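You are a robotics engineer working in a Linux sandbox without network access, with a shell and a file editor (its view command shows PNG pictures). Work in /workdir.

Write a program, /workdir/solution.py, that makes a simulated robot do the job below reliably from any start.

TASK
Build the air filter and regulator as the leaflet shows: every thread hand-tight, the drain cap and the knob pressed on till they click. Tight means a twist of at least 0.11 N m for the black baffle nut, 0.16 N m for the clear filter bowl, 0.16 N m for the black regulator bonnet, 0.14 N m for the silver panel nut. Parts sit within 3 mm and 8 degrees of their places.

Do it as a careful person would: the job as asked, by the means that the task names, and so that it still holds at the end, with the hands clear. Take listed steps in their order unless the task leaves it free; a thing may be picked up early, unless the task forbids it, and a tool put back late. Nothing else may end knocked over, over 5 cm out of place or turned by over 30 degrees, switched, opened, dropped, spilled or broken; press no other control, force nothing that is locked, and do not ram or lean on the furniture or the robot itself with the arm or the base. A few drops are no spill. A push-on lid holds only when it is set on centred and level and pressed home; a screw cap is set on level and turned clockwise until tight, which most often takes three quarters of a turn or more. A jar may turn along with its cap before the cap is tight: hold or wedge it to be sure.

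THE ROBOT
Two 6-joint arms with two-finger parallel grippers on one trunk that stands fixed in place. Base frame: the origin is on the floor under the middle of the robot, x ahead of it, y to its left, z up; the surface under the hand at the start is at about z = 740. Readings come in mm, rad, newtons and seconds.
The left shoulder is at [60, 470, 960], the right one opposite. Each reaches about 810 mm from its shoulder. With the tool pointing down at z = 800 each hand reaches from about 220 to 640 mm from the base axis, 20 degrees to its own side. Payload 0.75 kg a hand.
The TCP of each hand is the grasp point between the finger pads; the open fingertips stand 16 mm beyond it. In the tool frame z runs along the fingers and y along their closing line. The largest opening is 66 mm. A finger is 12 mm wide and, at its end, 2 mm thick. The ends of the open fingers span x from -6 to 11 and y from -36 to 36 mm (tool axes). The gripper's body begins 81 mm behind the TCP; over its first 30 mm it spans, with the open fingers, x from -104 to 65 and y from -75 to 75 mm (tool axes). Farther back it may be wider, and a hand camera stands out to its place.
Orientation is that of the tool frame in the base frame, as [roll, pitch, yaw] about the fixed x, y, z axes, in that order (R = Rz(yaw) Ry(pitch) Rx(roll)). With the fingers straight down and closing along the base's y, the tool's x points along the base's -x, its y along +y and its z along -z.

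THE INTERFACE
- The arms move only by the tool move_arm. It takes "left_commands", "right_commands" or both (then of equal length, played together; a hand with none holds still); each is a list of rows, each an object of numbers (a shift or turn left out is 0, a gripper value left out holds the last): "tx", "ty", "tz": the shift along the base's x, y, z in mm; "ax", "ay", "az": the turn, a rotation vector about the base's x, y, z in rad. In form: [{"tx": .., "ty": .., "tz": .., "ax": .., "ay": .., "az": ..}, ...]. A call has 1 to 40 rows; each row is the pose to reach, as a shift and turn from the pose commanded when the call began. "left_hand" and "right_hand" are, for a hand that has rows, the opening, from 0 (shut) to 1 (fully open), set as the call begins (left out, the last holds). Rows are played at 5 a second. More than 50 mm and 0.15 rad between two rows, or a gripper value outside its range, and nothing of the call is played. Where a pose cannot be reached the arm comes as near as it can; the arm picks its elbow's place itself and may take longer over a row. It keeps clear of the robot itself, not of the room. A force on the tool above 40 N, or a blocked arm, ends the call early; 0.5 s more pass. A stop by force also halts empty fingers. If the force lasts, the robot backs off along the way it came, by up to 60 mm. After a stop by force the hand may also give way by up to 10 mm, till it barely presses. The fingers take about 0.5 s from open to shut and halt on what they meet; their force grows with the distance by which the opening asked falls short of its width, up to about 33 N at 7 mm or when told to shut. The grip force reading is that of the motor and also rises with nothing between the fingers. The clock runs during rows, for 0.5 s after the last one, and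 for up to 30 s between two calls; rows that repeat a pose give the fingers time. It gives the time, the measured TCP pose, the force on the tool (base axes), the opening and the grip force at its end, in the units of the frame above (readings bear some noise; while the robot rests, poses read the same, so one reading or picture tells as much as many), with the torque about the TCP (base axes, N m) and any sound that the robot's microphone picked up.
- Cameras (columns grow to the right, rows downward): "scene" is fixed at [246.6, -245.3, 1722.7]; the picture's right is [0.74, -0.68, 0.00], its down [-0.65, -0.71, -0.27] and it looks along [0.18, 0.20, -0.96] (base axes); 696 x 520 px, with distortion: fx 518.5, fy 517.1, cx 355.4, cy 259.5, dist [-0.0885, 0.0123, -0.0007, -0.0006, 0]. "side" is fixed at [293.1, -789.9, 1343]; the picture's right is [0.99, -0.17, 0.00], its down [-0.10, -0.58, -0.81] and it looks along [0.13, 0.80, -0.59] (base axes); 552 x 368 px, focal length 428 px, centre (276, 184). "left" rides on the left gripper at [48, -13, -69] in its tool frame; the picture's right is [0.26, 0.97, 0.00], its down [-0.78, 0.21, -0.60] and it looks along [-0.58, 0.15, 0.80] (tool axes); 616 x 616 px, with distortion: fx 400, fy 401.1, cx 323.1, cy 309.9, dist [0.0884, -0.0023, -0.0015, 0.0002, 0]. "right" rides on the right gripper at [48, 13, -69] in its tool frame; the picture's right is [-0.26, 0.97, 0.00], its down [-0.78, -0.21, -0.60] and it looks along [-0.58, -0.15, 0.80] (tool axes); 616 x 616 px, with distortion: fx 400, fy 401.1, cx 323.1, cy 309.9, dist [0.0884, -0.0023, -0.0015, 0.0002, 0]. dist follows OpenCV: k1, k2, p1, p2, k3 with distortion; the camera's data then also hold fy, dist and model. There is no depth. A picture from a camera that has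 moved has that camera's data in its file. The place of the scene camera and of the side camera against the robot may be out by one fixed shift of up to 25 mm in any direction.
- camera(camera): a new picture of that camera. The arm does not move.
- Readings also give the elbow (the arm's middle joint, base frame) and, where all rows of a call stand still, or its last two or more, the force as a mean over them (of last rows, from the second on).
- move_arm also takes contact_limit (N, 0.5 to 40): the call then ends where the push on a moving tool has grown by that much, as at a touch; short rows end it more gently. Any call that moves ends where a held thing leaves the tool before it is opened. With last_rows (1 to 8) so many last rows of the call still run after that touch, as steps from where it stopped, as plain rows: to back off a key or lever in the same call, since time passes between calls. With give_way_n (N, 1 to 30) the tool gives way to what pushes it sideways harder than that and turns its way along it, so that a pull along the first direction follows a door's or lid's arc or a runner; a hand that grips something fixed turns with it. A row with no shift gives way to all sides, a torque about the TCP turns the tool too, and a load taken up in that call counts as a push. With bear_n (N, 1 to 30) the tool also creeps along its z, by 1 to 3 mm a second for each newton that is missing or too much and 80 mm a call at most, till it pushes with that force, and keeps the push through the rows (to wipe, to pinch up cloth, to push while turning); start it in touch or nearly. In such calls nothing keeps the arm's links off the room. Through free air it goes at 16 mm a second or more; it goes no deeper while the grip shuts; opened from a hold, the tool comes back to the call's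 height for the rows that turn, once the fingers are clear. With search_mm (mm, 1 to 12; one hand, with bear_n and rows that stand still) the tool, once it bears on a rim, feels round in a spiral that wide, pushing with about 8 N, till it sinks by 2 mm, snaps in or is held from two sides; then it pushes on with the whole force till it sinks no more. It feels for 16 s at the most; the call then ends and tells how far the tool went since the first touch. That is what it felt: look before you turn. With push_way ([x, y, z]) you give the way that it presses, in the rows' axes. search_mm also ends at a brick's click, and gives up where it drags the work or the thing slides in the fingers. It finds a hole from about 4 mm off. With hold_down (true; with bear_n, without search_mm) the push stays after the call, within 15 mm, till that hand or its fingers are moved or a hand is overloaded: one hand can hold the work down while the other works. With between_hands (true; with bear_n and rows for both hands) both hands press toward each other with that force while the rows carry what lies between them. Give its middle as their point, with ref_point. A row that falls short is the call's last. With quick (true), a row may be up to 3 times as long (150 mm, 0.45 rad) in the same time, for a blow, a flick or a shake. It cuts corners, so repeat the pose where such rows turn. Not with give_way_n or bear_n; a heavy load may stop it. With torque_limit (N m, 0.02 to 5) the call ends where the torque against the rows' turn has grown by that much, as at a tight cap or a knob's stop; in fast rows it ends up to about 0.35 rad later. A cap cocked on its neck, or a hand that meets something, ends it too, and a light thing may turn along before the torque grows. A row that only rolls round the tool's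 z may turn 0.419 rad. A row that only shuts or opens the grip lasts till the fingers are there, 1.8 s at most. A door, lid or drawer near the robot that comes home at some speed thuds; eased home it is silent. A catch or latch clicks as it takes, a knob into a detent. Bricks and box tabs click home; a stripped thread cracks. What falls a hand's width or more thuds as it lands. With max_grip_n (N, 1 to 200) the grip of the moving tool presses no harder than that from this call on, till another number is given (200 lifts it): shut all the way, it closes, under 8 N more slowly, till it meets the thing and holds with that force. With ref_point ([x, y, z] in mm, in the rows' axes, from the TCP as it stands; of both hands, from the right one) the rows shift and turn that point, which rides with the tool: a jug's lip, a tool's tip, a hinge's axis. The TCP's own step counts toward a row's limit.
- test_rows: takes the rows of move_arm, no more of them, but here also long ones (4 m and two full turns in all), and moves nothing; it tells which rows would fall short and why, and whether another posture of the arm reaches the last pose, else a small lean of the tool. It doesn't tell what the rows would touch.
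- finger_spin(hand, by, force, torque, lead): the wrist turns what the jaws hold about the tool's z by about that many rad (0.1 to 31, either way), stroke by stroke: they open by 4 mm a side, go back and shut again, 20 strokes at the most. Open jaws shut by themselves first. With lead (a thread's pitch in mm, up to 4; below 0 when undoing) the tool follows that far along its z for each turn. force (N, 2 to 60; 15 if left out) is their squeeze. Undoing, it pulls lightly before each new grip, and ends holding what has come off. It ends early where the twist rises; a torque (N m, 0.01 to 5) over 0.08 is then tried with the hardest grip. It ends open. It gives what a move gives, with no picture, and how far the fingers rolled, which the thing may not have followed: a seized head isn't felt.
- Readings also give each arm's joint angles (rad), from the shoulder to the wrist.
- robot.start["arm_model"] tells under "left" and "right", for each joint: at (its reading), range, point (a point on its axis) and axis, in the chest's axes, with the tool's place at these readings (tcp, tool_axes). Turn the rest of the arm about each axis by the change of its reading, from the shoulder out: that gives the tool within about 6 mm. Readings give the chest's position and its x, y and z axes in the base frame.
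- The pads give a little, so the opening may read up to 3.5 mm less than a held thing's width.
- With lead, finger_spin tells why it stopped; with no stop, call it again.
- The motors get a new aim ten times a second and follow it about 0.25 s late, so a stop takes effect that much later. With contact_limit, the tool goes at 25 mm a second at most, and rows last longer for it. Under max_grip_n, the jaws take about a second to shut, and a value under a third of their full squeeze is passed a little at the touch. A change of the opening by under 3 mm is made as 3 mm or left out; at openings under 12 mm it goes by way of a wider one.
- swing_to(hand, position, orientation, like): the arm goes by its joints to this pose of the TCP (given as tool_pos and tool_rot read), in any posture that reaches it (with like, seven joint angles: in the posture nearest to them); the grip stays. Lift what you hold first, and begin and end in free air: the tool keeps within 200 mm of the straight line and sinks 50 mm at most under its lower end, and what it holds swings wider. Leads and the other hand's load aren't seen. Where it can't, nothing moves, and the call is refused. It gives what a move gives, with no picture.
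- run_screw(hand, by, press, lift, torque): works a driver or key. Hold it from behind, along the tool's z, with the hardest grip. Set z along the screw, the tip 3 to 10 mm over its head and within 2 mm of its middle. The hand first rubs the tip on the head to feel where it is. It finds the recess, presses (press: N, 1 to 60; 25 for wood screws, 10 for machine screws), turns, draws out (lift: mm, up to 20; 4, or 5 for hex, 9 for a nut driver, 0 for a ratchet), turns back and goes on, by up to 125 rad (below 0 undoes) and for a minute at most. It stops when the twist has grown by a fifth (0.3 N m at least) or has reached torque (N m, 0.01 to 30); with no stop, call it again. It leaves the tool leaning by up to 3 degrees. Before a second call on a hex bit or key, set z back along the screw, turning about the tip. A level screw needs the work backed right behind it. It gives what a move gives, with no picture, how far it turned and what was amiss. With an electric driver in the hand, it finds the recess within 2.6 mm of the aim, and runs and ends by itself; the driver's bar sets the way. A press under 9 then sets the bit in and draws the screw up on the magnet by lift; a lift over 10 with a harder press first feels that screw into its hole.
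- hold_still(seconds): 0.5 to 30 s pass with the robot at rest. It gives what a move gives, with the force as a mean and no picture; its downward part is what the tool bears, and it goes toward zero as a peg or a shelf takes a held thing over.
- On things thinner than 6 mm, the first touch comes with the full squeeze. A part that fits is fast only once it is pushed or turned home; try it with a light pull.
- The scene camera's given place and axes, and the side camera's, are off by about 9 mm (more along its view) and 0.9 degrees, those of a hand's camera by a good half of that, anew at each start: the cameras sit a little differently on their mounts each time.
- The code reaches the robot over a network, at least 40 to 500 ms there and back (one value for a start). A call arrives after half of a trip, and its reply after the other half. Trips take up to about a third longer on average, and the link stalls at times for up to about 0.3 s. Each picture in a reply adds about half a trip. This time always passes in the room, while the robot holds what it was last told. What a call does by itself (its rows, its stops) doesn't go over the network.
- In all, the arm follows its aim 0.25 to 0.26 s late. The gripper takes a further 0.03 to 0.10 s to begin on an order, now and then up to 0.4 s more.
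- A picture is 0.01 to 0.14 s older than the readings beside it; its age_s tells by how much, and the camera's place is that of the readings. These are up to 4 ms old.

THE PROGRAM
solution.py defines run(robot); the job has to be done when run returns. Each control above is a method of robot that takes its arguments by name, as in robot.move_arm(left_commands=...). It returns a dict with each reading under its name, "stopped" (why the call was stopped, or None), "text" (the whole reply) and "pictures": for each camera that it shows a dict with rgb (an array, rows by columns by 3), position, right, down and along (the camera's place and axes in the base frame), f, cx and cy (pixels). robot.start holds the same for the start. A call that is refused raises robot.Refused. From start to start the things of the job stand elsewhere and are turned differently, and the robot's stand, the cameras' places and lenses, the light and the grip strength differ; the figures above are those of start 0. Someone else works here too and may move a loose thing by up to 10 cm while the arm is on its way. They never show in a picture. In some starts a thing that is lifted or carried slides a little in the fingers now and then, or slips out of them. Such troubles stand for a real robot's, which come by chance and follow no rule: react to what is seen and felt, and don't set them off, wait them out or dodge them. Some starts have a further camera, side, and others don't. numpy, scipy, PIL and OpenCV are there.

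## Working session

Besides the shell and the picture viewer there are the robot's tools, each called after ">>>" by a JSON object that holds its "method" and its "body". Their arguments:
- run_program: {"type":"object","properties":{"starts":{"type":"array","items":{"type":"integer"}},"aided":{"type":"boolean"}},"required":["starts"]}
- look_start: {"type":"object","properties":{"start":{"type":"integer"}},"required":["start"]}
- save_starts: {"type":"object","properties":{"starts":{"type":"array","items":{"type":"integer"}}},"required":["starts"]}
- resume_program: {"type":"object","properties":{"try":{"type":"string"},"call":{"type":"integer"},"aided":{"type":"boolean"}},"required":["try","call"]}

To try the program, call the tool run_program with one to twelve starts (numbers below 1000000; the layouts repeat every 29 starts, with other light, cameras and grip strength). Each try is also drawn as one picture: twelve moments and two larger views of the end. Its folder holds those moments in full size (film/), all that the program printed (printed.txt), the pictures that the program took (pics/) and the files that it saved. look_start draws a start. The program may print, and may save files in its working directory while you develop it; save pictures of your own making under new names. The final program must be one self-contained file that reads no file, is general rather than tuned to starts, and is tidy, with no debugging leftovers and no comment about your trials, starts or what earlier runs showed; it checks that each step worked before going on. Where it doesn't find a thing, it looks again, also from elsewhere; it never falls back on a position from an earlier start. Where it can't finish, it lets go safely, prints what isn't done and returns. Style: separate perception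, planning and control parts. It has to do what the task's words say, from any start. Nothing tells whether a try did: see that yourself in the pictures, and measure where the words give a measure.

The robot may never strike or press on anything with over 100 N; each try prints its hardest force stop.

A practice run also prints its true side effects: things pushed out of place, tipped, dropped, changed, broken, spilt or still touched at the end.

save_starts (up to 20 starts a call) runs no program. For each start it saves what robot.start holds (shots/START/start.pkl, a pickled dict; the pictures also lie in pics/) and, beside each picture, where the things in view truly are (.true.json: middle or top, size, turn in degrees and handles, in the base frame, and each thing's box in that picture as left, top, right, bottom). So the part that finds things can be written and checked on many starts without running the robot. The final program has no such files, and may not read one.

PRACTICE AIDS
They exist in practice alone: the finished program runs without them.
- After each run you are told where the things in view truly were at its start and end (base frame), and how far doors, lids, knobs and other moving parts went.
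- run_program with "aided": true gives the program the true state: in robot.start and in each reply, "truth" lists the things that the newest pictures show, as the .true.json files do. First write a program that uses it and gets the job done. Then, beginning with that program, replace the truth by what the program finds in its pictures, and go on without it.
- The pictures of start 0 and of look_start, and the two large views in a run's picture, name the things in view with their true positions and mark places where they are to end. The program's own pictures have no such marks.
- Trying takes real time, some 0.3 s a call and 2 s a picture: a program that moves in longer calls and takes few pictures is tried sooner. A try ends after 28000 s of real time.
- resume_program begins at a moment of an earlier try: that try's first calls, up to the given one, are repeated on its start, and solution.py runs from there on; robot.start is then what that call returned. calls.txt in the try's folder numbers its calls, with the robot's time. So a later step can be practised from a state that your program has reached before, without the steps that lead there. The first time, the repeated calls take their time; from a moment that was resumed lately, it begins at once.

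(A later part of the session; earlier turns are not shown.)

```bash
cd /workdir && cat src/00_head.py src/10_robot.py src/20_shapes.py
```

```text
"""Assemble the air filter and regulator shown on the leaflet."""
from dataclasses import dataclass, replace
from functools import cached_property, lru_cache, partial, reduce
from itertools import product, takewhile

import cv2
import numpy as np
from scipy.spatial import ConvexHull
from scipy.spatial.transform import Rotation


class Setback(Exception):
    """A step did not go as planned."""


# =====================================================================================
# Geometry (mm, rad; poses are 4 x 4 matrices)
# =====================================================================================

UP = np.array([0.0, 0.0, 1.0])
GOLDEN_ANGLE = np.pi * (3 - np.sqrt(5))


def unit(v):
    v = np.asarray(v, float)
    return v / np.maximum(np.linalg.norm(v, axis=-1, keepdims=True), 1e-12)


def turn(rotvec):
    return cv2.Rodrigues(np.asarray(rotvec, float))[0]


def turn_of(rotation):
    return Rotation.from_matrix(rotation).as_rotvec()


def about_axis(axis, angles):
    """The rotation about a coordinate axis, for one angle or many."""
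    a, b = (axis + 1) % 3, (axis + 2) % 3
    rotation = np.zeros(np.shape(angles) + (3, 3))
    rotation[..., axis, axis] = 1
    rotation[..., a, a] = rotation[..., b, b] = np.cos(angles)
    rotation[..., b, a] = np.sin(angles)
    rotation[..., a, b] = -rotation[..., b, a]
    return rotation


about_x, about_y, about_z = (partial(about_axis, axis) for axis in range(3))


def turn_between(a, b):
    """The smallest rotation that takes the direction a to the direction b."""
    axis = np.cross(a, b)
    if np.linalg.norm(axis) < 1e-9:
        return np.eye(3) if np.dot(a, b) > 0 else turn(np.pi * unit(np.cross(a, [0.6, 0.8, 0.1])))
    return turn(unit(axis) * angle_between(a, b))


def angle_between(a, b):
    return float(np.arctan2(np.linalg.norm(np.cross(a, b)), np.dot(a, b)))


def wrap(angle):
    return (angle + np.pi) % (2 * np.pi) - np.pi


def frame(position=(0, 0, 0), rotation=np.eye(3)):
    pose = np.zeros(np.broadcast_shapes(np.shape(position)[:-1], np.shape(rotation)[:-2]) + (4, 4))
    pose[..., :3, :3], pose[..., :3, 3], pose[..., 3, 3] = rotation, position, 1
    return pose


def inverse(pose):
    back = np.swapaxes(pose[..., :3, :3], -1, -2)
    return frame(-(back @ pose[..., :3, 3:])[..., 0], back)


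def apply(pose, points):
    return np.asarray(points, float) @ pose[:3, :3].T + pose[:3, 3]


def pointing(position, way):
    """The frame whose z points this way and whose y is level."""
    return frame(position, about_z(np.arctan2(way[1], way[0])) @ about_y(angle_between(way, UP)))


def nudged(pose, step):
    """The pose shifted by step[:3] and turned about its origin by step[3:], in outer axes."""
    return frame(pose[:3, 3] + step[:3], turn(step[3:]) @ pose[:3, :3])


def shifted(pose, shift):
    return frame(pose[..., :3, 3] + shift, pose[..., :3, :3])


def difference(pose, origin):
    """The step for which nudged(origin, step) is pose."""
    return np.r_[pose[:3, 3] - origin[:3, 3], turn_of(pose[:3, :3] @ origin[:3, :3].T)]


def swung(pose, pivot, rotation):
    """The pose turned about a point."""
    return frame(pivot + rotation @ (pose[:3, 3] - pivot), rotation @ pose[:3, :3])


# =====================================================================================
# The robot's arms
# =====================================================================================

HANDS = ("left", "right")
UPPER_ARM, FOREARM, WRIST_TO_TCP, ELBOW_BEND = 305.85, 300.0, 199.75, 0.196
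SHOULDER = {"left": np.array([60.0, 470.0, 960.0]), "right": np.array([60.0, -470.0, 960.0])}
SENSE = {"left": -1.0, "right": 1.0}
JOINT_RANGE = np.array([[-2.9, -1.6, 0.5, -2.9, 0.2, -3.0], [2.9, 1.205, 2.85, 2.9, 2.1, 3.0]])
STIFFNESS = np.array([43, 265, 300, 78, 105, 16])  # N m per rad
LEAST_BEND = 0.3
FULL_OPENING = 66.0


def joint_steps(hand, joints):
    """The frame of each joint in that of the joint before it, and last the tool's."""
    waist, shoulder, elbow, forearm, wrist, roll = np.moveaxis(joints, -1, 0)
    sense = SENSE[hand]
    return [frame(SHOULDER[hand], about_z(sense * waist)),
            frame(rotation=about_y(shoulder + ELBOW_BEND)),
            frame((0, 0, UPPER_ARM), about_y(elbow - ELBOW_BEND)),
            frame((0, 0, FOREARM), about_z(sense * forearm)),
            frame(rotation=about_y(wrist)),
            frame(rotation=about_z(sense * roll)),
            frame((0, 0, WRIST_TO_TCP))]


def tool_at(hand, joints):
    return reduce(np.matmul, joint_steps(hand, joints))


def joints_for(hand, tools):
    """The joint angles for one tool pose or many. Where it is too far, the arm stretches toward it."""
    x, y, z = np.moveaxis(tools[..., :3, 3] - tools[..., :3, 2] * WRIST_TO_TCP - SHOULDER[hand], -1, 0)
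    bend = np.arccos(np.clip((x * x + y * y + z * z - UPPER_ARM ** 2 - FOREARM ** 2)
                             / (2 * UPPER_ARM * FOREARM), -1, np.cos(LEAST_BEND)))
    heading = np.arctan2(y, x)
    lean = (np.arctan2(np.hypot(x, y), z)
            - np.arctan2(FOREARM * np.sin(bend), UPPER_ARM + FOREARM * np.cos(bend)))
    rest = about_y(-lean - bend) @ about_z(-heading) @ tools[..., :3, :3]
    sense = SENSE[hand]
    return np.stack([sense * heading, lean - ELBOW_BEND, bend + ELBOW_BEND,
                     sense * np.arctan2(rest[..., 1, 2], rest[..., 0, 2]),
                     np.arccos(np.clip(rest[..., 2, 2], -1, 1)),
                     sense * np.arctan2(rest[..., 2, 1], -rest[..., 2, 0])], -1)


def joint_room(joints):
    """How far the joints are from the nearest end of their ranges."""
    return np.minimum(joints - JOINT_RANGE[0], JOINT_RANGE[1] - joints).min(-1)


def tool_jacobian(hand, joints):
    tool = tool_at(hand, joints)
    return np.array([difference(near, tool) for near in tool_at(hand, joints + 1e-5 * np.eye(6))]).T / 1e-5


def tool_axes(heading, tilt):
    """The tool pointing down, then tilted toward the heading, with its closing line level."""
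    return about_z(heading) @ about_y(np.pi - tilt)


def read_pose(reply, hand):
    rotation = Rotation.from_euler("xyz", reply[hand + "_tool_rot"]).as_matrix()
    return frame(reply[hand + "_tool_pos"], rotation)


# =====================================================================================
# Perception: shapes. Each gives the edges that an eye could see, and says what it hides.
# An outline is an array [n, 3, 3] of point, direction along the edge and way out.
# Lumps are clouds of points whose convex hulls make up the shape.
# A column is a row of x, y, heading, half length, half width, corner radius and top.
# =====================================================================================

def moved_outline(pose, outline):
    outline = outline @ pose[:3, :3].T
    outline[:, 0] += pose[:3, 3]
    return outline


def line_outline(start, end, outward, gap):
    start, end = np.asarray(start, float), np.asarray(end, float)
    count = int(np.clip(np.linalg.norm(end - start) / gap, 2, 24))
    outline = np.empty((count, 3, 3))
    outline[:, 0] = start + np.outer((np.arange(count) + 0.5) / count, end - start)
    outline[:, 1] = (end - start) / np.linalg.norm(end - start)
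    outline[:, 2] = outward
    return outline


def beside(columns, points):
    """How far each point lies outside each column, seen from above."""
    x, y, heading, length, width, rounding, _ = columns.T
    dx, dy = points[..., :1] - x, points[..., 1:2] - y
    along = np.abs(dx * np.cos(heading) + dy * np.sin(heading)) - length + rounding
    across = np.abs(dy * np.cos(heading) - dx * np.sin(heading)) - width + rounding
    return (np.hypot(np.maximum(along, 0), np.maximum(across, 0))
            + np.minimum(np.maximum(along, across), 0) - rounding)


class Turned:
    """A solid of revolution. The profile runs up its outside, in rows of radius, height
    and whether an edge shows there."""

    def __init__(self, profile, pose=None):
        profile = np.array(profile, float)
        self.profile, self.shows = profile[:, :2], profile[:, 2] > 0
        self.pose = np.eye(4) if pose is None else pose
        self.back = np.linalg.inv(self.pose)
        self.slopes = np.diff(self.profile, axis=0)
        self.normals = unit(self.slopes[:, ::-1] * [1, -1])

    def outline(self, eye, gap):
        eye = apply(self.back, eye)
        pieces = []
        for i in np.flatnonzero(self.shows):
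            radius, height = self.profile[i]
            out = unit(self.normals[max(i - 1, 0):i + 1].sum(0))
            angles = np.linspace(0, 2 * np.pi, int(np.clip(6.3 * radius / gap, 10, 48)), False)
            ring = np.c_[np.cos(angles), np.sin(angles), 0 * angles]
            pieces.append(np.stack([ring * radius + UP * height, ring[:, [1, 0, 2]] * [-1, 1, 0],
                                    ring * out[0] + UP * out[1]], 1))
        for (radius, height), (wider, higher), out in zip(self.profile, self.slopes, self.normals):
            if higher < 1.5:
                continue
            cosine = (radius + (eye[2] - height) * wider / higher) / np.hypot(eye[0], eye[1])
            for side in (1, -1) if abs(cosine) < 1 else ():
                way = about_z(np.arctan2(eye[1], eye[0]) + side * np.arccos(cosine))[:, 0]
                start = way * radius + UP * height
                pieces.append(line_outline(start, start + way * wider + UP * higher,
                                           way * out[0] + UP * out[1], gap))
        return moved_outline(self.pose, np.vstack(pieces))

    def crossings(self, points, eye):
        """How far toward the eye (0 to 1) each point's ray meets each band of the profile."""
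        points = apply(self.back, points)
        rays = apply(self.back, eye) - points
        (x, y, z), (dx, dy, dz) = points.T[:, :, None], rays.T[:, :, None]
        radius, height = self.profile[:-1].T
        wider, higher = self.slopes.T
        with np.errstate(all="ignore"):
            flat = (height - z) / dz
            across = (np.hypot(x + flat * dx, y + flat * dy) - radius) / wider
            found = [np.where((higher == 0) & (across >= 0) & (across <= 1), flat, -1)]
            slope = wider / higher
            here = radius + slope * (z - height)
            a = dx * dx + dy * dy - (slope * dz) ** 2
            b = x * dx + y * dy - here * slope * dz
            root = np.sqrt(b * b - a * (x * x + y * y - here * here))
            for share in ((-b - root) / a, (-b + root) / a):
                up = (z + share * dz - height) / higher
                found.append(np.where((up >= 0) & (up <= 1), share, -1))
        return np.max(found, axis=0)

    def hides(self, points, eye):
        return (self.crossings(points, eye) > 0).any(1)

    @cached_property
    def rings(self):
        """Points round each row of the profile."""
        circle = about_z(np.linspace(0, 2 * np.pi, 20, False))[:, :, 0]
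        return apply(self.pose, np.array([circle * radius + UP * height for radius, height in self.profile]))

    @cached_property
    def surface(self):
        """Points spread evenly just above the surface."""
        areas = np.r_[0, np.cumsum(np.linalg.norm(self.slopes, axis=1) * (self.profile[:-1] + self.profile[1:])[:, 0])]
        share, band = np.modf(np.interp((np.arange(400) + 0.5) / 400 * areas[-1], areas, range(len(areas))))
        band = band.astype(int)
        radius, height = (self.profile[band] + share[:, None] * self.slopes[band] + 0.05 * self.normals[band]).T
        return apply(self.pose, about_z(GOLDEN_ANGLE * np.arange(400))[:, :, 0] * radius[:, None] + np.outer(height, UP))

    @cached_property
    def lumps(self):
        return [self.rings[i:i + 2].reshape(-1, 3) for i in np.flatnonzero(self.slopes[:, 1] > 0)]

    def columns(self, pose):
        pose, columns = pose @ self.pose, []
        axis = pose[:3, 2]
        lying, standing = np.hypot(axis[0], axis[1]), abs(axis[2])
        for (radius, height), (wider, higher) in zip(self.profile, self.slopes):
            if higher > 1:
                radius = max(radius, radius + wider)
                x, y, z = apply(pose, UP * (height + higher / 2))
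                columns.append((x, y, np.arctan2(axis[1], axis[0]), higher / 2 * lying + radius * standing,
                                radius, radius * standing, z + higher / 2 * standing + radius * lying))
        return columns


class Block:
    """A box with rounded edges, which show only where they are its outline."""

    def __init__(self, low, high, rounding):
        self.low, self.high = np.array(low, float), np.array(high, float)
        self.rounding = rounding
        self.lumps = [np.array(list(product(*np.linspace(low, high, 5).T)))]

    def outline(self, eye, gap):
        low, high = self.low + self.rounding, self.high - self.rounding
        pieces = [np.empty((0, 3, 3))]
        for axis, first, second in product(range(3), (-1, 1), (-1, 1)):
            along = np.eye(3)[axis]
            faces = np.eye(3)[[(axis + 1) % 3, (axis + 2) % 3]] * [[first], [second]]
            corner = faces.sum(0)
            start = np.where(corner > 0, high, low)
            view = (eye - start) * (1 - along)
            if np.prod(faces @ view - self.rounding) < 0:
                out = np.cross(along, view)
                out = unit(out * np.sign(out @ corner) + unit(view) * self.rounding)
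                start = start + out * self.rounding
                pieces.append(line_outline(start, start + along * (high - low), out, gap))
        return np.vstack(pieces)

    def hides(self, points, eye):
        with np.errstate(all="ignore"):
            a = (self.low + 0.4 * self.rounding - points) / (eye - points)
            b = (self.high - 0.4 * self.rounding - points) / (eye - points)
        return np.maximum(np.minimum(a, b).max(1), 0) < np.minimum(np.maximum(a, b).min(1), 1)

    def columns(self, pose):
        half = (self.high - self.low) / 2
        x, y, top = apply(pose, self.low + half * [1, 1, 2])
        return [(x, y, np.arctan2(pose[1, 0], pose[0, 0]), half[0], half[1], self.rounding, top)]


class Hull:
    """A convex solid, of which only the listed edges (start, end, way out) are looked for."""

    def __init__(self, corners, edges=()):
        self.corners, self.edges = np.asarray(corners, float), edges
        hull = ConvexHull(self.corners)
        self.triangles, self.faces = self.corners[hull.simplices], np.unique(hull.equations.round(6), axis=0)

    def outline(self, eye, gap):
        return np.vstack([np.empty((0, 3, 3))] + [line_outline(*edge, gap) for edge in self.edges])

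    def hides(self, points, eye, margin=0.6):
        outside = points @ self.faces[:, :3].T + self.faces[:, 3] - margin
        leaving = (eye - points) @ self.faces[:, :3].T
        with np.errstate(all="ignore"):
            share = -outside / leaving
        return (np.where(leaving < 0, share, 0).max(1, initial=0)
                < np.where(leaving > 0, share, 1).min(1, initial=1))

    def columns(self, pose):
        return Block(self.corners.min(0), self.corners.max(0), 0).columns(pose)

    @cached_property
    def lumps(self):
        return [self.skin(12)]

    def skin(self, gap):
        """The corners, and points about a gap apart on the edges and faces."""
        shares = np.array(sorted(((a, b, 24 - a - b) for a in range(25) for b in range(25 - a)), key=min)) / 24
        between = np.einsum("sc,tcp->stp", shares, self.triangles).reshape(-1, 3)
        _, firsts = np.unique(np.floor(between / gap), axis=0, return_index=True)
        return np.vstack([self.corners, between[firsts]])


def prism(section, low, high):
    """A hull with this section in x and z, from low to high in y."""
    return Hull([(x, y, z) for x, z in section for y in (low, high)])


TIP_MIDDLE = 2.3
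FINGER_BLADE = [(7.2, 0, 17), (7.2, 1.7, 17), (-2.55, 0, 16.8), (-2.55, 1.7, 16.8), (18, 25, -38),
                (18, 5, -38), (-30, 8, -58), (-30, 28, -58), (10, 8, -66)]
FINGER_KNUCKLE = [(15, 4, -28), (15, 23, -28), (24, 4, -36), (24, 25, -36), (27, 4, -47),
                  (27, 26, -47), (23, 5, -75), (23, 26, -75), (-22, 5, -75), (-22, 26, -75)]
FINGER_EDGES = [((7.2, 0, 17), (-2.55, -0.1, 16.8)), ((-2.55, -0.1, 16.8), (-18.5, 4.33, -26.6)),
                ((7.2, 1.7, 17), (11.85, 12.25, -6.6))]
GRIPPER_SHAPES = {hand: [
    prism([(-22, -75), (24, -75), (24, -103), (-22, -103)], -75, 75),
    prism([(54, -69), (64, -81), (47, -94), (41, -77)], 3 * SENSE[hand], 24 * SENSE[hand]),
    prism([(-60, -105), (-100, -100), (-112, -128), (-75, -141)], -23, 23),
    prism([(-35, -103), (26, -103), (26, -215), (-35, -215)], -30, 30)] for hand in HANDS}


@lru_cache(maxsize=64)
def finger_shapes(opening):
    """Both fingers in the tool frame."""
    shapes = []
    for side in (1, -1):
        blade, knuckle, edges = ((np.array(corners) + [0, opening / 2, 0]) * [1, side, 1]
                                 for corners in (FINGER_BLADE, FINGER_KNUCKLE, FINGER_EDGES))
        shapes += [Hull(blade, [(start, end, np.zeros(3)) for start, end in edges]), Hull(knuckle)]
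    return shapes
```

```bash
cd /workdir && cat src/25_picture.py src/30_belief.py
```

```text
# =====================================================================================
# Perception: pictures, and fitting a shape's edges to them (poses in the camera's frame)
# =====================================================================================

class Picture:
    def __init__(self, data):
        self.rgb = np.asarray(data["rgb"])
        axes = np.array([data["right"], data["down"], data["along"]], float).T
        self.given_pose = frame(data["position"], Rotation.from_matrix(axes).as_matrix())
        self.focal = np.array([data["f"], data.get("fy", data["f"])], float)
        self.centre = np.array([data["cx"], data["cy"]], float)
        self.distortion = np.array(data.get("dist", np.zeros(5)), float)
        self.tones = cv2.GaussianBlur((self.rgb / np.float32(255)) ** np.float32(0.7), (0, 0), 0.7)
        self.edge_maps = {}

    def project(self, points):
        depth = np.maximum(points[..., 2], 1e-3)
        x, y = points[..., 0] / depth, points[..., 1] / depth
        k1, k2, p1, p2, k3 = self.distortion
        r2 = np.minimum(x * x + y * y, 3.0)
        gain = 1 + r2 * (k1 + r2 * (k2 + r2 * k3))
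        u = x * gain + 2 * p1 * x * y + p2 * (r2 + 2 * x * x)
        v = y * gain + p1 * (r2 + 2 * y * y) + 2 * p2 * x * y
        return np.stack([u, v], -1) * self.focal + self.centre

    def rays(self, pixels):
        flat = (np.asarray(pixels, float).reshape(-1, 1, 2) - self.centre) / self.focal
        flat = cv2.undistortPoints(flat, np.eye(3), self.distortion).reshape(-1, 2)
        return unit(np.c_[flat, np.ones(len(flat))])

    def contains(self, pixels, border=4):
        size = np.array(self.rgb.shape[1::-1])
        return ((pixels > border) & (pixels < size - 1 - border)).all(-1)

    @cached_property
    def colours(self):
        """Logarithms of red, green and blue."""
        return np.log(cv2.GaussianBlur(self.rgb.astype(np.float32), (0, 0), 0.8) + 6)

    def tones_at(self, pixels):
        pixels = pixels.astype(np.float32)
        return cv2.remap(self.tones, pixels[..., 0], pixels[..., 1], cv2.INTER_LINEAR,
                         borderMode=cv2.BORDER_REPLICATE)

    def edge_map(self, blur):
        """For eight directions: how much each pixel's neighbourhood is like an edge across it."""
        if 0 not in self.edge_maps:
            gx = cv2.Sobel(self.tones, cv2.CV_32F, 1, 0, scale=1 / 8)
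            gy = cv2.Sobel(self.tones, cv2.CV_32F, 0, 1, scale=1 / 8)
            xx, yy, xy = (gx * gx).sum(2), (gy * gy).sum(2), (gx * gy).sum(2)
            size = np.sqrt(xx + yy) + 1e-6
            ridge = (size / cv2.dilate(size, np.ones((3, 3), np.uint8))) ** 2
            strength = np.clip(size / 0.025 - 0.2, 0, 1) * ridge
            angles = np.arange(8) * np.pi / 4
            self.edge_maps[0] = [
                strength * (0.5 + (float(np.cos(a)) * (xx - yy) / 2 + float(np.sin(a)) * xy) / size ** 2) ** 4
                for a in angles]
        if blur not in self.edge_maps:
            window = np.ones((2 * (blur // 2) + 1,) * 2, np.uint8)
            self.edge_maps[blur] = np.array([
                cv2.GaussianBlur(cv2.dilate(layer, window), (0, 0), 0.6 * blur)
                for layer in self.edge_maps[0]])
        return self.edge_maps[blur]

    def edge_likeness(self, pixels, normals, blur):
        layers = self.edge_map(blur)
        layer = np.rint(np.arctan2(normals[..., 1], normals[..., 0]) * 8 / np.pi).astype(int) % 8
        u = np.clip(np.rint(pixels[..., 0]).astype(int), 0, layers.shape[2] - 1)
        v = np.clip(np.rint(pixels[..., 1]).astype(int), 0, layers.shape[1] - 1)
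        return layers[layer, v, u]

    def nearest_edges(self, pixels, normals, reach):
        """For each pixel, the offset along its normal to a near, clear edge, and how clear it is."""
        offsets = np.arange(-reach - 1, reach + 1.01, 0.5)
        line = pixels[:, None] + offsets[:, None] * normals[:, None]
        aside = 1.2 * normals[:, None, ::-1] * [-1, 1]
        tones = sum(self.tones_at(line + k * aside) for k in (-1, 0, 1)) / 3
        slope, offsets = np.linalg.norm(tones[:, 2:] - tones[:, :-2], axis=2), offsets[2:-2]
        before, here, after = slope[:, :-2], slope[:, 1:-1], slope[:, 2:]
        clearness = np.where((here > before) & (here >= after) & (here > 0.01), here / 0.06, 0)
        merit = np.minimum(clearness, 0.9 + 0.1 * clearness) * np.exp(-1.4 * (offsets / reach) ** 2)
        best = np.arange(len(pixels)), merit.argmax(1)
        bend = np.minimum(before[best] - 2 * here[best] + after[best], -1e-9)
        refined = offsets[best[1]] + np.clip(0.25 * (before[best] - after[best]) / bend, -0.5, 0.5)
        return refined, np.minimum(clearness[best], 1)


@dataclass
class Sighting:
    """A fitted pose, with what the picture alone says about it."""
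    pose: np.ndarray
    information: np.ndarray
    pull: np.ndarray
    samples: int
    support: float
    surprise: float

    @property
    def merit(self):
        return self.support - 0.004 * self.surprise

    def blurred(self, doubt):
        """The sighting with a doubt of its own, for what the fit may get wrong as a whole."""
        kept = np.linalg.inv(np.eye(6) + self.information @ doubt)
        return replace(self, information=kept @ self.information, pull=kept @ self.pull)


class EdgeFit:
    """Fits a body to a picture. The blockers are pairs of a shape and its pose."""

    FEWEST_SAMPLES = 14

    def __init__(self, picture, shapes, blockers=(), hides_itself=True, sample_gap=5.0):
        self.picture, self.shapes, self.hides_itself, self.sample_gap = picture, shapes, hides_itself, sample_gap
        self.blockers = [(shape, inverse(pose)) for shape, pose in blockers]

    def blocked(self, points):
        blocked = ~self.picture.contains(self.picture.project(points)) | (points[:, 2] < 20)
        for shape, back in self.blockers:
            blocked[~blocked] = shape.hides(apply(back, points[~blocked]), back[:3, 3])
        return blocked

    def outline(self, pose):
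        """The visible edges, in the body's own frame."""
        eye = inverse(pose)[:3, 3]
        gap = self.sample_gap * np.linalg.norm(eye) / self.picture.focal[0]
        outline = np.vstack([shape.outline(eye, gap) for shape in self.shapes])
        outline = outline[~self.blocked(apply(pose, outline[:, 0]))]
        for shape in self.shapes if self.hides_itself else ():
            outline = outline[~shape.hides(outline[:, 0] + 0.25 * outline[:, 2], eye)]
        return outline

    def colours(self, pose):
        """Colours of the visible surface of a turned body."""
        shape, = self.shapes
        points = apply(pose, shape.surface[~shape.hides(shape.surface, inverse(pose)[:3, 3])])
        columns, rows = np.rint(self.picture.project(points[~self.blocked(points)])).astype(int).T
        return self.picture.colours[rows, columns]

    def linearised(self, outline, pose):
        """The samples' pixels and normals, and how a step of the pose moves the pixels."""
        points, along, _ = moved_outline(pose, outline).transpose(1, 0, 2)
        pixels = self.picture.project(points)
        by_shift = (self.picture.project(points[:, None] + 0.01 * np.eye(3)) - pixels[:, None]) / 0.01
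        by_turn = np.cross((points - pose[:3, 3])[:, :, None], by_shift, axis=1)
        normals = unit(np.einsum("nkp,nk->np", by_shift, along))[:, ::-1] * [-1, 1]
        return pixels, normals, np.concatenate([by_shift, by_turn], 1)

    def guesses(self, outline, pose, root):
        """A few promising poses, from ever narrower clouds drawn within the doubt."""
        pixels, normals, motion = self.linearised(outline[::len(outline) // 160 + 1], pose)
        motion = np.einsum("nkp,kj->jnp", motion, root)
        across = (motion * normals).sum(2)
        sway = across @ across.T / len(pixels)
        reaches = np.sqrt(np.maximum(np.linalg.eigvalsh(sway), 0))
        blurs = [blur for blur in (6, 3, 1) if blur < reaches[-1] * 1.5]
        if not blurs:
            return []
        random = np.random.default_rng(0)
        count = int(np.clip(150 * np.prod(np.maximum(1.5 * reaches / blurs[0], 1)), 500, 12000))
        cloud = 1.3 * random.normal(size=(count, 6))
        for blur in np.repeat(blurs, 2):
            shifts = (cloud @ motion.reshape(6, -1)).reshape(len(cloud), -1, 2)
            merit = (self.picture.edge_likeness(pixels + shifts, normals, blur).mean(1)
                     - 0.004 * np.square(cloud).sum(1))
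            order, leaders = np.argsort(-merit)[:1000], []
            while len(order) and len(leaders) < 16:
                leaders.append(cloud[order[0]])
                apart = cloud[order] - leaders[-1]
                order = order[((apart @ sway) * apart).sum(1) > (1.5 * blur) ** 2]
            scatter = np.linalg.cholesky(np.linalg.inv(np.eye(6) * 2 + sway / (0.6 * blur) ** 2))
            cloud = np.vstack([leaders, np.repeat(leaders, 70, 0)
                               + random.normal(size=(70 * len(leaders), 6)) @ scatter.T])
        return [nudged(pose, root @ leader) for leader in leaders[:3]]

    def refine(self, pose, expected, root):
        for reach in (4, 4, 3, 3, 2, 2):
            if reach != 3:
                outline = self.outline(pose)
            if len(outline) < self.FEWEST_SAMPLES:
                return None
            pixels, normals, motion = self.linearised(outline, pose)
            offsets, clearness = self.picture.nearest_edges(pixels, normals, reach)
            rows = np.einsum("nkp,np->nk", motion, normals)
            swell = np.sign((outline[:, 2] @ pose[:3, :3].T * rows[:, :3]).sum(1))
            rows = np.c_[rows, swell]
            weights = clearness / (1 + (4 * offsets / reach) ** 2) / (1.0 + len(rows) / 200)
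            normal = rows.T @ (rows * weights[:, None]) + np.diag([0] * 6 + [1 / 0.25 ** 2])
            right = rows.T @ (weights * offsets)
            information = normal[:6, :6] - np.outer(normal[6, :6], normal[6, :6]) / normal[6, 6]
            pull = right[:6] - normal[6, :6] * right[6] / normal[6, 6]
            away = difference(pose, expected)
            whitened = np.linalg.solve(np.eye(6) + root.T @ information @ root,
                                       root.T @ (pull + information @ away))
            step = root @ whitened - away
            pose = nudged(pose, step)
        support = np.mean(np.minimum(2.5 * clearness, 1) * np.exp(-(offsets / 1.2) ** 2))
        return Sighting(pose, information, pull - information @ step, len(outline),
                        float(support), float(whitened @ whitened))

    def best(self, expected, doubt):
        """The best fit near the expected pose, or None where too little of the body shows."""
        values, vectors = np.linalg.eigh(doubt)
        root = vectors * np.sqrt(np.maximum(values, 0))
        outline = self.outline(expected)
        if len(outline) < self.FEWEST_SAMPLES:
            return None
        starts = [expected] + self.guesses(outline, expected, root)
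        fits = [self.refine(start, expected, root) for start in starts]
        return max(filter(None, fits), key=lambda fit: fit.merit, default=None)


# =====================================================================================
# Perception: what is believed about the arms, their cameras and the things of the job.
# All are links of one tree whose small errors share a Gaussian; each sighting narrows it.
# =====================================================================================

def cross_matrix(v):
    return np.array([[0, -v[2], v[1]], [v[2], 0, -v[0]], [-v[1], v[0], 0]])


class Belief:
    def __init__(self):
        self.links = []
        self.covariance = np.zeros((0, 0))

    def enter(self, link):
        self.links.append(link)
        self.covariance = np.pad(self.covariance, (0, 6))
        return slice(len(self.covariance) - 6, len(self.covariance))

    def relation(self, viewer, link):
        """How the errors move a link as seen from another, in that one's axes."""
        pose = link.pose
        jacobian = link.jacobian(pose[:3, 3]) - viewer.jacobian(pose[:3, 3])
        return np.kron(np.eye(2), viewer.pose[:3, :3].T) @ jacobian

    def doubt(self, viewer, link):
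        jacobian = self.relation(viewer, link)
        return jacobian @ self.covariance @ jacobian.T

    def absorb(self, viewer, link, sighting):
        total = np.zeros(len(self.covariance))
        for _ in range(3):
            jacobian = self.relation(viewer, link)
            shared = self.covariance @ jacobian.T
            gain = shared @ np.linalg.inv(np.eye(6) + sighting.information @ jacobian @ shared)
            miss = difference(sighting.pose, link.seen_from(viewer)) + jacobian @ total
            step = gain @ (sighting.information @ miss + sighting.pull) - total
            for other in self.links:
                other.correct(step[other.slot])
            total += step
        self.covariance -= gain @ sighting.information @ shared.T
        self.covariance = (self.covariance + self.covariance.T) / 2


class Link:
    """A frame at an offset from its parent, give or take a spread in its own axes."""

    def __init__(self, belief, parent=None, offset=None, spread=0.0, shapes=()):
        self.belief, self.shapes = belief, shapes
        self.slot = belief.enter(self)
        self.put(parent, np.eye(4) if offset is None else offset, spread)

    def put(self, parent, offset, spread):
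        """Forgets what was known of this link and begins anew."""
        self.parent, self.offset, self.correction = parent, offset, np.eye(4)
        self.fade(0.0, spread)

    def fade(self, kept, spread):
        """Keeps a share of the present error and draws the rest anew."""
        covariance = self.belief.covariance
        covariance[self.slot] *= kept
        covariance[:, self.slot] *= kept
        self.loosen(np.sqrt(1 - kept ** 2) * np.asarray(spread))
        self.correction = nudged(np.eye(4), kept * difference(self.correction, np.eye(4)))

    def loosen(self, spread):
        self.belief.covariance[self.slot, self.slot] += np.eye(6) * np.square(spread)

    def hang_on(self, parent):
        """Goes over to another parent, staying where it is and as sure of it as before."""
        pose, covariance = self.pose, self.belief.covariance
        rows = (np.kron(np.eye(2), pose[:3, :3].T)
                @ (self.jacobian(pose[:3, 3]) - parent.jacobian(pose[:3, 3])))
        covariance[self.slot] = rows @ covariance
        covariance[:, self.slot] = covariance @ rows.T
        self.parent, self.offset, self.correction = parent, inverse(parent.pose) @ pose, np.eye(4)

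    def correct(self, step):
        self.correction = self.correction @ frame(step[:3], turn(step[3:]))

    @property
    def pose(self):
        own = self.offset @ self.correction
        return own if self.parent is None else self.parent.pose @ own

    def seen_from(self, viewer):
        return inverse(viewer.pose) @ self.pose

    def jacobian(self, point):
        """How the errors shift and turn a point that rides on this link."""
        jacobian = np.zeros((6, len(self.belief.covariance)))
        link = self
        while link is not None:
            pose = link.pose
            axes = pose[:3, :3]
            jacobian[:, link.slot] = np.block([[axes, cross_matrix(pose[:3, 3] - point) @ axes],
                                               [np.zeros((3, 3)), axes]])
            link = link.parent
        return jacobian


class HandModel:
    """Where a hand and its camera truly are, given what the motors read."""

    STAND_SPREAD = (5, 5, 4, 0.006, 0.006, 0)
    JOINT_SPREADS = [(0, 0, 0, 0.002, 0.002, 0.035), (0, 0, 0, 0.003, 0.035, 0),
                     (0, 0.5, 1, 0.003, 0.035, 0.003), (0.5, 0.5, 1, 0.003, 0, 0.035),
                     (0, 0, 0, 0.003, 0.035, 0), (0, 0, 0, 0.003, 0, 0.035),
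                     (3, 3, 3, 0.01, 0.01, 0)]
    DRIFT = np.repeat([0.5, 0.002], 3)
    JITTER = np.repeat([0.25, 0.001], 3)
    MOUNT_SPREAD = (3.5, 3.5, 6, 0.008, 0.008, 0.008)

    def __init__(self, belief, hand, start):
        self.hand, self.read = hand, read_pose(start, hand)
        self.chain = [Link(belief, None, None, self.STAND_SPREAD)]
        for spread in self.JOINT_SPREADS:
            self.chain.append(Link(belief, self.chain[-1], None, spread))
        self.drift = Link(belief, self.chain[-1], None, self.DRIFT)
        self.tool = Link(belief, self.drift, None, self.JITTER)
        self.pinch = Link(belief, self.tool)
        mount = inverse(self.read) @ Picture(start["pictures"][hand]).given_pose
        self.camera = Link(belief, self.tool, mount, self.MOUNT_SPREAD)
        self.mat_colour = np.full(3, 4.8)
        self.follow(start)

    def steps(self, angles):
        shoulder, *rest = joint_steps(self.hand, angles)
        return [frame(SHOULDER[self.hand]), frame(rotation=shoulder[..., :3, :3]), *rest]

    def follow(self, reply):
        read = read_pose(reply, self.hand)
        moved = np.linalg.norm(difference(read, self.read) * np.repeat([1, 200], 3))
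        if moved > 0:
            self.drift.fade(np.exp(-moved / 150), self.DRIFT)
            self.tool.fade(0.0, self.JITTER)
        self.read, self.angles = read, joints_for(self.hand, read)
        for link, step in zip(self.chain, self.steps(self.angles)):
            link.offset = step
        self.opening = float(reply[self.hand + "_grip_width"])
        self.tool.shapes = finger_shapes(round(self.opening, 1))

    def truly_at(self, angles):
        steps = [step @ link.correction for step, link in zip(self.steps(angles), self.chain)]
        return reduce(np.matmul, steps) @ self.drift.correction

    def angles_for(self, tool):
        """The joint readings at which the tool truly has this pose, or each of these."""
        read = tool @ inverse(self.truly_at(self.angles)) @ self.read
        for _ in range(4):
            angles = joints_for(self.hand, read)
            read = tool_at(self.hand, angles) @ inverse(self.truly_at(angles)) @ tool
        return joints_for(self.hand, read)
```

```bash
cd /workdir && cat src/35_catalog.py src/40_scene.py
```

```text
# =====================================================================================
# The things of the job. The body's frame lies between its two axes, under its plate, and the
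# mat's where the body first stands. A part's lies in the middle of its bottom, as it is built in.
# =====================================================================================

TABLE_TOP, MAT_TOP, BODY_LEVEL = 740.0, 752.0, 754.1
STUD_TOP = 116.2
FILTER, REGULATOR = np.array([0.0, 48.0, 0.0]), np.array([0.0, -48.0, 0.0])
MAT = Block((-194.7, -329.5, -13.3), (104.7, 329.8, -2.1), 0.7)
MAT_CORE = Block(MAT.low + 2, MAT.high - 2, 0)
WORK_AREA = Block((-241, -560, -60), (215, 414, -14.1), 0)
BOSS = [(21.45, 48.2, 0), (21.45, 60.5, 0), (20.05, 62.2, 1)]
BODY_SHAPES = [
    Block((-49.7, -94.7, 0), (49.7, 94.7, 11.95), 0.7),
    Block((-32.05, 15.9, 12.4), (32.05, 80.1, 48.25), 4.15),
    Block((-32.05, -80.1, 12.4), (32.05, -15.9, 48.25), 4.15),
    Block((-19.9, -20, 15.4), (19.9, 20, 42.75), 3.4),
    Turned(BOSS + [(2.85, 62.2, 0), (2.85, 115.2, 0), (1.85, 116.2, 1), (0, 116.2, 0)], frame(FILTER)),
    Turned(BOSS + [(8, 62.2, 0), (7, 60.9, 1), (7, 50, 0), (0, 50, 0)], frame(REGULATOR)),
    Turned([(15.7, 32, 1), (15.7, 40.8, 0), (14.6, 40.8, 1), (0, 40.8, 0)],
           frame(REGULATOR + 31.4 * UP, about_y(-np.pi / 2))),
    prism([(11.5 * np.cos(a), 30 + 11.5 * np.sin(a)) for a in np.arange(6) * np.pi / 3], -90, 90),
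]
STANDS = [Turned([(radius, -2, 0), (radius, top, 0), (0, top, 0)], frame((x, y, 0)))
          for x, y, radius, top in [(-145, 135, 20.4, 5), (-145, -135, 4.5, 7), (-145, -210, 8.5, 5),
                                    (-60, -210, 7.5, 7)]]
STANDS += [Block((-177, 129.5, -2), (-113, 140.5, 4), 0)]
STUD_ROOM = Turned([(6, 0, 0), (6, STUD_TOP, 0)], frame(FILTER))
LEAFLET = [Block((180 + 0.6 * low, -220, -14), (420, 220, low + 30), 0) for low in range(-14, 250, 30)]
ROOM_SHAPES = [Block((-500, -2000, 0), (2000, 2000, TABLE_TOP), 0), Block((-500, -800, 0), (180, 800, 845), 0)]


@dataclass(frozen=True)
class Hold:
    """Where the fingers meet a part."""
    height: float
    width: float
    depth: float         # behind the fingertips
    aside: float = 0.0   # from the part's axis, for a ring that is taken by its wall
    across: float = 1.0  # from the middle of the fingertips' edge, toward its lower corner
    room: float = 14.0   # by which they are opened wider beforehand
    tilts: tuple = (0, 4)  # of the tool, at which the fingers clear the rest of the part
    dislike: float = 0.0


@dataclass(eq=False)
class Kind:
    name: str
    axis: np.ndarray     # of the filter or of the regulator
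    entry: float         # height of its bottom where it first meets what guides it
    seat: float          # height of its bottom when it is home
    squeeze: float
    holds: list
    colours: list        # logarithms of red, green and blue, less those of the mat
    profile: list
    shiny: bool = False
    reversible: bool = False
    soft: bool = False
    crisp: float = 1.0   # how well its edges show
    drop: float = 0.0    # how far it has to fall, since the fingers cannot follow
    proud: float = 0.0   # how far above its seat it stays when it is only set on
    twist: float = 0.0   # that makes its thread tight
    push: Hold = None    # where it is pressed home
    clicks: bool = False

    def __post_init__(self):
        self.shape = Turned(self.profile)
        self.radius, self.height = self.shape.profile.max(0)
        self.reach = np.hypot(self.radius, self.height / 2)

    @cached_property
    def rests(self):
        """The tilts at which it can lie still on a flat top."""
        corners = np.vstack([self.shape.profile, self.shape.profile * [-1, 1]]) - [0, self.height / 2]
        hull, tilts = ConvexHull(corners), []
        for ends, (out, up, _) in zip(corners[hull.simplices], hull.equations):
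            low, high = sorted(ends @ [-up, out])
            if out > -1e-6 and high - low > max(5, 0.3 * self.radius) and low < 1 and high > -1:
                tilts.append(np.arccos(-up))
        return [tilt for tilt in sorted(tilts) if tilt < 2 or not self.reversible]


KINDS = [
    Kind("small valve spring", REGULATOR, 62.2, 50, 8, [Hold(18, 12.3, 2)], [(0.07, 0.04, 0.14)],
         [(4.7, 0, 0), (5.55, 0, 0), (6.15, 0.6, 1), (6.15, 21.4, 1), (5.55, 22, 0), (5.2, 22, 0),
          (4.7, 21.4, 1), (4.7, 0, 0)], shiny=True, reversible=True, crisp=0.9),
    Kind("red bowl seal", FILTER, 62.2, 48.2, 10, [Hold(2.8, 3, 1, side, 3.9, 10) for side in (23.5, -23.5)],
         [(0.15, -0.45, -0.55)],
         [(22.1, 1, 1), (23.1, 0, 0), (24.1, 0, 1), (25.1, 1, 1), (25.1, 4.2, 1), (24.1, 5.2, 0),
          (23.1, 5.2, 0), (22.1, 4.2, 1), (22.1, 1, 0)], shiny=True, reversible=True, proud=12.8,
         push=Hold(5.2, 45.5, 0, 0, 4.7, 0)),
    Kind("brass poppet", REGULATOR, 72, 63.2, 8, [Hold(13, 15, 2)], [(-0.7, -0.8, -0.9), (0.15, 0, -0.15)],
         [(0, 0, 0), (3.9, 0, 1), (3.9, 8.5, 0), (7.5, 8.5, 1), (7.5, 15, 1), (7.5, 17.2, 1),
          (2.4, 17.2, 1), (2.4, 29.4, 1), (1.8, 30, 0), (0, 30, 0)], shiny=True),
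    Kind("white swirl vane", FILTER, 116.2, 62.2, 8, [Hold(6.5, 33, 2)], [(0.33, 0.27, 0.33)],
         [(3.65, 0, 0), (16.55, 0, 1), (16.55, 11.8, 1), (15.05, 11.8, 1), (8.9, 11.8, 1),
          (3.65, 11.8, 1), (3.65, 0, 0)], reversible=True),
    Kind("white valve seat", REGULATOR, 93.5, 62.2, 8, [Hold(12, 28.2, 3)], [(0.41, 0.35, 0.43)],
         [(2.95, 0, 0), (14.1, 0, 1), (14.1, 22.1, 1), (13.2, 23, 1), (2.95, 23, 1), (2.95, 0, 0)]),
    Kind("bronze filter element", FILTER, 116.2, 74.2, 8, [Hold(17, 26, 4)], [(0.14, -0.17, -0.61)],
         [(3.6, 0, 0), (12, 0, 1), (13, 1, 1), (13, 31.2, 1), (12, 32.2, 1), (4.6, 32.2, 0),
          (3.6, 31.2, 1), (3.6, 0, 0)], reversible=True),
    Kind("black diaphragm", REGULATOR, 93.5, 85.4, 5,
         [Hold(8.5, 13.8, 1.5, tilts=(0, 1.3)), Hold(10, 13.8, 1, 0, 2.7, 8, (0, 1.3), 1)], [(-0.3, -0.39, -0.39)],
         [(0, 0, 0), (19.35, 0, 1), (19.35, 1.5, 1), (15, 1.5, 1), (15, 3, 1), (6.9, 3, 1),
          (6.9, 12.6, 1), (5.45, 14, 1), (0, 14, 0)], shiny=True, soft=True),
    Kind("black baffle nut", FILTER, 116.2, 106.2, 15, [Hold(11, 22.1, 2, tilts=(0, 1.65))], [(-1.34, -1.42, -1.3)],
         [(3.3, 0, 0), (17.05, 0, 1), (17.05, 2.5, 1), (11.05, 2.5, 1), (11.05, 14.5, 1),
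          (3.3, 14.5, 1), (3.3, 0, 0)], proud=5.8, twist=0.11),
    Kind("green main spring", REGULATOR, 99.6, 88.3, 8, [Hold(20, 21.6, 4)], [(-0.87, -0.45, -0.77)],
         [(7.75, 0, 0), (9.8, 0, 0), (10.8, 1.2, 1), (10.8, 30.7, 1), (9.5, 32, 0), (8.75, 32, 0),
          (7.75, 30.7, 1), (7.75, 0, 0)], reversible=True, crisp=0.75),
    Kind("steel spring button", REGULATOR, 120.3, 114.3, 8, [Hold(11, 22.1, 1.5), Hold(2.5, 14, 1, tilts=(2.0, 4), dislike=1)], [(0.24, 0.18, 0.27)],
         [(0, 0, 0), (7, 0, 1), (7, 6.2, 0), (11.05, 6.2, 1), (11.05, 14.3, 1), (10.05, 15.3, 1),
          (3, 15.3, 1), (0, 13.3, 0)], shiny=True),
    Kind("black regulator bonnet", REGULATOR, 129.6, 48.2, 25, [Hold(40, 51.2, 8), Hold(76, 30.4, 6, tilts=(0, 2.0))],
         [(-1.18, -1.27, -1.15)],
         [(0, 45, 0), (22.5, 45, 0), (22.5, 0, 1), (25.6, 0, 1), (25.6, 48.5, 1), (20, 52.6, 1),
          (15.5, 52.6, 0), (15.5, 63, 0), (15.2, 63, 0), (15.2, 87.5, 1), (13.7, 89, 1), (0, 89, 0)],
         proud=3.8, twist=0.16),
    Kind("clear filter bowl", FILTER, 121, 53.3, 15, [Hold(58, 50.2, 6)], [(-0.15, -0.09, 0.09)],
         [(0, 0, 0), (25.1, 0, 1), (25.1, 7.4, 1), (25.1, 70, 0), (22.7, 77.2, 0), (13.8, 83.8, 0),
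          (4.45, 85.7, 1), (4.45, 95, 1), (3.45, 96, 1), (1.5, 96, 1), (0, 96, 0)], proud=4.8, twist=0.16),
    Kind("silver panel nut", REGULATOR, 137.2, 97.3, 15,
         [Hold(5.5, 46.4, 1)] + [Hold(5.5, 6.9, 1, side, 3.9, 7, dislike=4) for side in (19.75, -19.75)], [(0.2, 0.08, 0.1)],
         [(16.3, 0, 1), (23.2, 0, 1), (23.2, 8.8, 1), (22.35, 9.6, 1), (17.15, 9.6, 1),
          (16.3, 8.8, 1), (16.3, 0, 0)], shiny=True, reversible=True, proud=4.9, twist=0.14),
    Kind("black bowl guard", FILTER, 135, 48.2, 6, [Hold(54, 56.8, 3)], [(-0.93, -0.93, -0.89)],
         [(25.85, 0, 1), (28.4, 0, 1), (28.4, 60, 1), (25.85, 60, 1), (25.85, 0, 0)], reversible=True, drop=18),
    Kind("blue adjusting knob", REGULATOR, 137.2, 110.5, 15, [Hold(17, 42.4, 4)], [(-0.96, -0.44, 0.2)],
         [(0, 0, 0), (21.1, 0, 1), (21.1, 28, 1), (19, 31, 1), (0, 31, 0)], proud=1.5, clicks=True,
         push=Hold(31, 0, 0, 0, 4.7, 3)),
    Kind("orange drain cap", FILTER, 149.3, 139.2, 15, [Hold(8, 17.4, 2)], [(0.37, -0.48, -0.94)],
         [(0, 0, 0), (8.6, 0, 1), (8.6, 14, 1), (7.6, 15, 1), (0, 15, 0)], proud=1.5, clicks=True,
         push=Hold(15, 0, 0, 0, 4.7, 3)),
]


# =====================================================================================
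# Perception: the scene, kept up to date from the hand cameras' pictures
# =====================================================================================

class Part(Link):
    def __init__(self, belief, kind):
        super().__init__(belief, shapes=[kind.shape])
        self.kind, self.known = kind, False
        self.on = self.home = False

    def lies(self, parent, pose, spread):
        """It is found with this pose on the mat or the body, give or take a spread in their axes."""
        self.put(parent, pose, 0)
        axes = np.kron(np.eye(2), pose[:3, :3].T)
        self.belief.covariance[self.slot, self.slot] = axes @ np.diag(np.square(spread)) @ axes.T
        self.known = True

    @property
    def middle(self):
        return apply(self.pose, UP * self.kind.height / 2)


class Scene:
    def __init__(self, start):
        self.belief = Belief()
        self.hands = {hand: HandModel(self.belief, hand, start) for hand in HANDS}
        self.mat = Link(self.belief, shapes=[MAT])
        self.body = Link(self.belief, self.mat, None, (0.4, 0.4, 0.2, 0.001, 0.001, 0.002), BODY_SHAPES)
        self.parts = [Part(self.belief, kind) for kind in KINDS]

    def follow(self, reply):
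        for model in self.hands.values():
            model.follow(reply)

    def jolt(self, shift):
        """The body stands loose on the mat, and may have been pushed about this far."""
        self.body.loosen(shift * np.array([1, 1, 0, 0, 0, 0.01]))

    def seat_of(self, kind, height=None):
        return self.body.pose @ frame(kind.axis + UP * (kind.seat if height is None else height))

    def on_seat(self, part):
        """How far a part is from its seat, and how far its axis leans."""
        pose = part.seen_from(self.body)
        lean = np.arccos(np.clip(abs(pose[2, 2]) if part.kind.reversible else pose[2, 2], -1, 1))
        return apply(pose, UP * part.kind.height / 2) - part.kind.axis - UP * (part.kind.seat + part.kind.height / 2), lean

    def guide_of(self, kind):
        """The part whose top another first meets, if there is one."""
        return next((part for part in self.parts[:KINDS.index(kind)] if part.kind.axis is kind.axis
                     and abs(part.kind.seat + part.kind.height - kind.entry) < 2), None)

    def blockers(self, hand, link):
        """What may stand between a hand's camera and a link."""
        camera = self.hands[hand].camera
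        back, blockers = inverse(camera.pose), []
        for part in self.parts:
            if part.known and part is not link:
                if isinstance(link, Part):
                    here, there = apply(back, [link.middle, part.middle])
                    span = (link.kind.reach + 15) / np.linalg.norm(here) + part.kind.reach / np.linalg.norm(there)
                    if angle_between(here, there) > 1.1 * span:
                        continue
                blockers.append((part.kind.shape, back @ part.pose))
        if link is not self.mat:
            blockers.append((MAT_CORE, back @ self.mat.pose))
        if link is not self.body:
            blockers += [(shape, back @ self.body.pose) for shape in BODY_SHAPES]
        for name, model in self.hands.items():
            shapes = model.tool.shapes + (GRIPPER_SHAPES[name] if name != hand else [])
            blockers += [(shape, back @ model.tool.pose) for shape in shapes]
        return blockers

    def fit(self, hand, picture, link):
        """Where a picture shows a link. How far away a part is, its size tells only roughly."""
        camera = self.hands[hand].camera
        expected, doubt = link.seen_from(camera), self.belief.doubt(camera, link)
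        fit = EdgeFit(picture, link.shapes, self.blockers(hand, link))
        if not isinstance(link, Part):
            return fit.best(expected, doubt)
        ray = np.r_[apply(expected, UP * link.kind.height / 2), 0, 0, 0]
        blur = np.outer(ray, ray) * 0.02 ** 2 + np.diag(np.repeat([0.15, 0.08 / link.kind.reach], 3) ** 2)
        fit.sample_gap = np.clip(35 * link.kind.reach / np.linalg.norm(ray), 2.5, 5)
        sighting = fit.best(expected, doubt + blur)
        return sighting and replace(sighting.blurred(blur), support=sighting.support / link.kind.crisp)

    def colour_fits(self, hand, picture, part):
        """The share of a part's visible surface that has its colour in a picture."""
        model = self.hands[hand]
        colours = EdgeFit(picture, part.shapes, self.blockers(hand, part)).colours(part.seen_from(model.camera))
        return np.sum(likeness(part.kind, colours - model.mat_colour) > 0.2) / max(len(colours), 1)

    def sight(self, hand, picture, link, support=0.5):
        """Takes in where a picture shows a link, if it does so clearly."""
        sighting = self.fit(hand, picture, link)
        if sighting is None or sighting.support < support or sighting.surprise > 30:
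            return None
        self.belief.absorb(self.hands[hand].camera, link, sighting)
        return sighting

    def sight_in(self, pictures, link, support=0.5):
        """Does so for pictures by hand, and says how many showed the link."""
        return sum(self.sight(hand, picture, link, support) is not None for hand, picture in pictures.items())

    def confirms(self, pictures, part):
        """Takes in a part and says whether all pictures that should show it do so, in its colour."""
        shown = []
        for hand, picture in pictures.items():
            sighting = self.fit(hand, picture, part)
            if sighting is not None:
                clear = sighting.support > 0.5 and sighting.surprise < 30
                if clear:
                    self.belief.absorb(self.hands[hand].camera, part, sighting)
                shown.append(clear and self.colour_fits(hand, picture, part) > 0.25)
        return bool(shown) and all(shown)

    def sight_fingers(self, hand, picture):
        """Finds how a camera sits on its hand."""
        model = self.hands[hand]
        sighting = EdgeFit(picture, model.tool.shapes, hides_itself=False).best(
            model.tool.seen_from(model.camera), self.belief.doubt(model.camera, model.tool))
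        if sighting is None or sighting.support < 0.88:
            return False
        self.belief.absorb(model.camera, model.tool, sighting)
        return True

    def pinched(self, hand, part, point, width):
        """The fingers have shut on a part: they centre it, and it may have swung or given between them."""
        model = self.hands[hand]
        pose = part.seen_from(model.tool)
        axis = unit(pose[:3, 2] * [1, 0, 1])
        height = (point - pose[:3, 3]) @ pose[:3, 2]
        middle = apply(pose, UP * height) * [1, 0, 1]
        model.pinch.put(model.tool, frame(middle), (1.0, 0.5, 1.0, 0.02, 0.05, 0.02))
        part.put(model.pinch, frame(point * [0, 1, 0] - axis * height, about_y(np.arctan2(axis[0], axis[2]))), 0)
        if part.kind.soft:
            part.shapes = [Turned(part.kind.profile, np.diag([1, min(model.opening / width, 1), 1, 1]))]

    def let_go(self, part, spread):
        part.hang_on(self.mat)
        part.loosen(spread)
        part.shapes = [part.kind.shape]

    def sight_body_from_afar(self, picture):
        """Finds the body in a fixed camera's picture, as well as that camera's place is known."""
        back = inverse(picture.given_pose)
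        axes = np.kron(np.eye(2), back[:3, :3])
        doubt = axes @ np.diag(np.square([60, 70, 12, 0.015, 0.015, 0.04])) @ axes.T
        fits = [EdgeFit(picture, [MAT] + BODY_SHAPES).best(back @ frame((500, y, BODY_LEVEL)), doubt)
                for y in (0, -100, 100)]
        best = max(filter(None, fits), key=lambda fit: fit.support, default=None)
        if best is None or best.support < 0.45:
            return False
        pose = picture.given_pose @ best.pose
        level = frame((*pose[:2, 3], BODY_LEVEL), about_z(np.arctan2(pose[1, 0], pose[0, 0])))
        self.mat.put(None, level, (20, 20, 0.3, 0.001, 0.001, 0.02))
        return True
```

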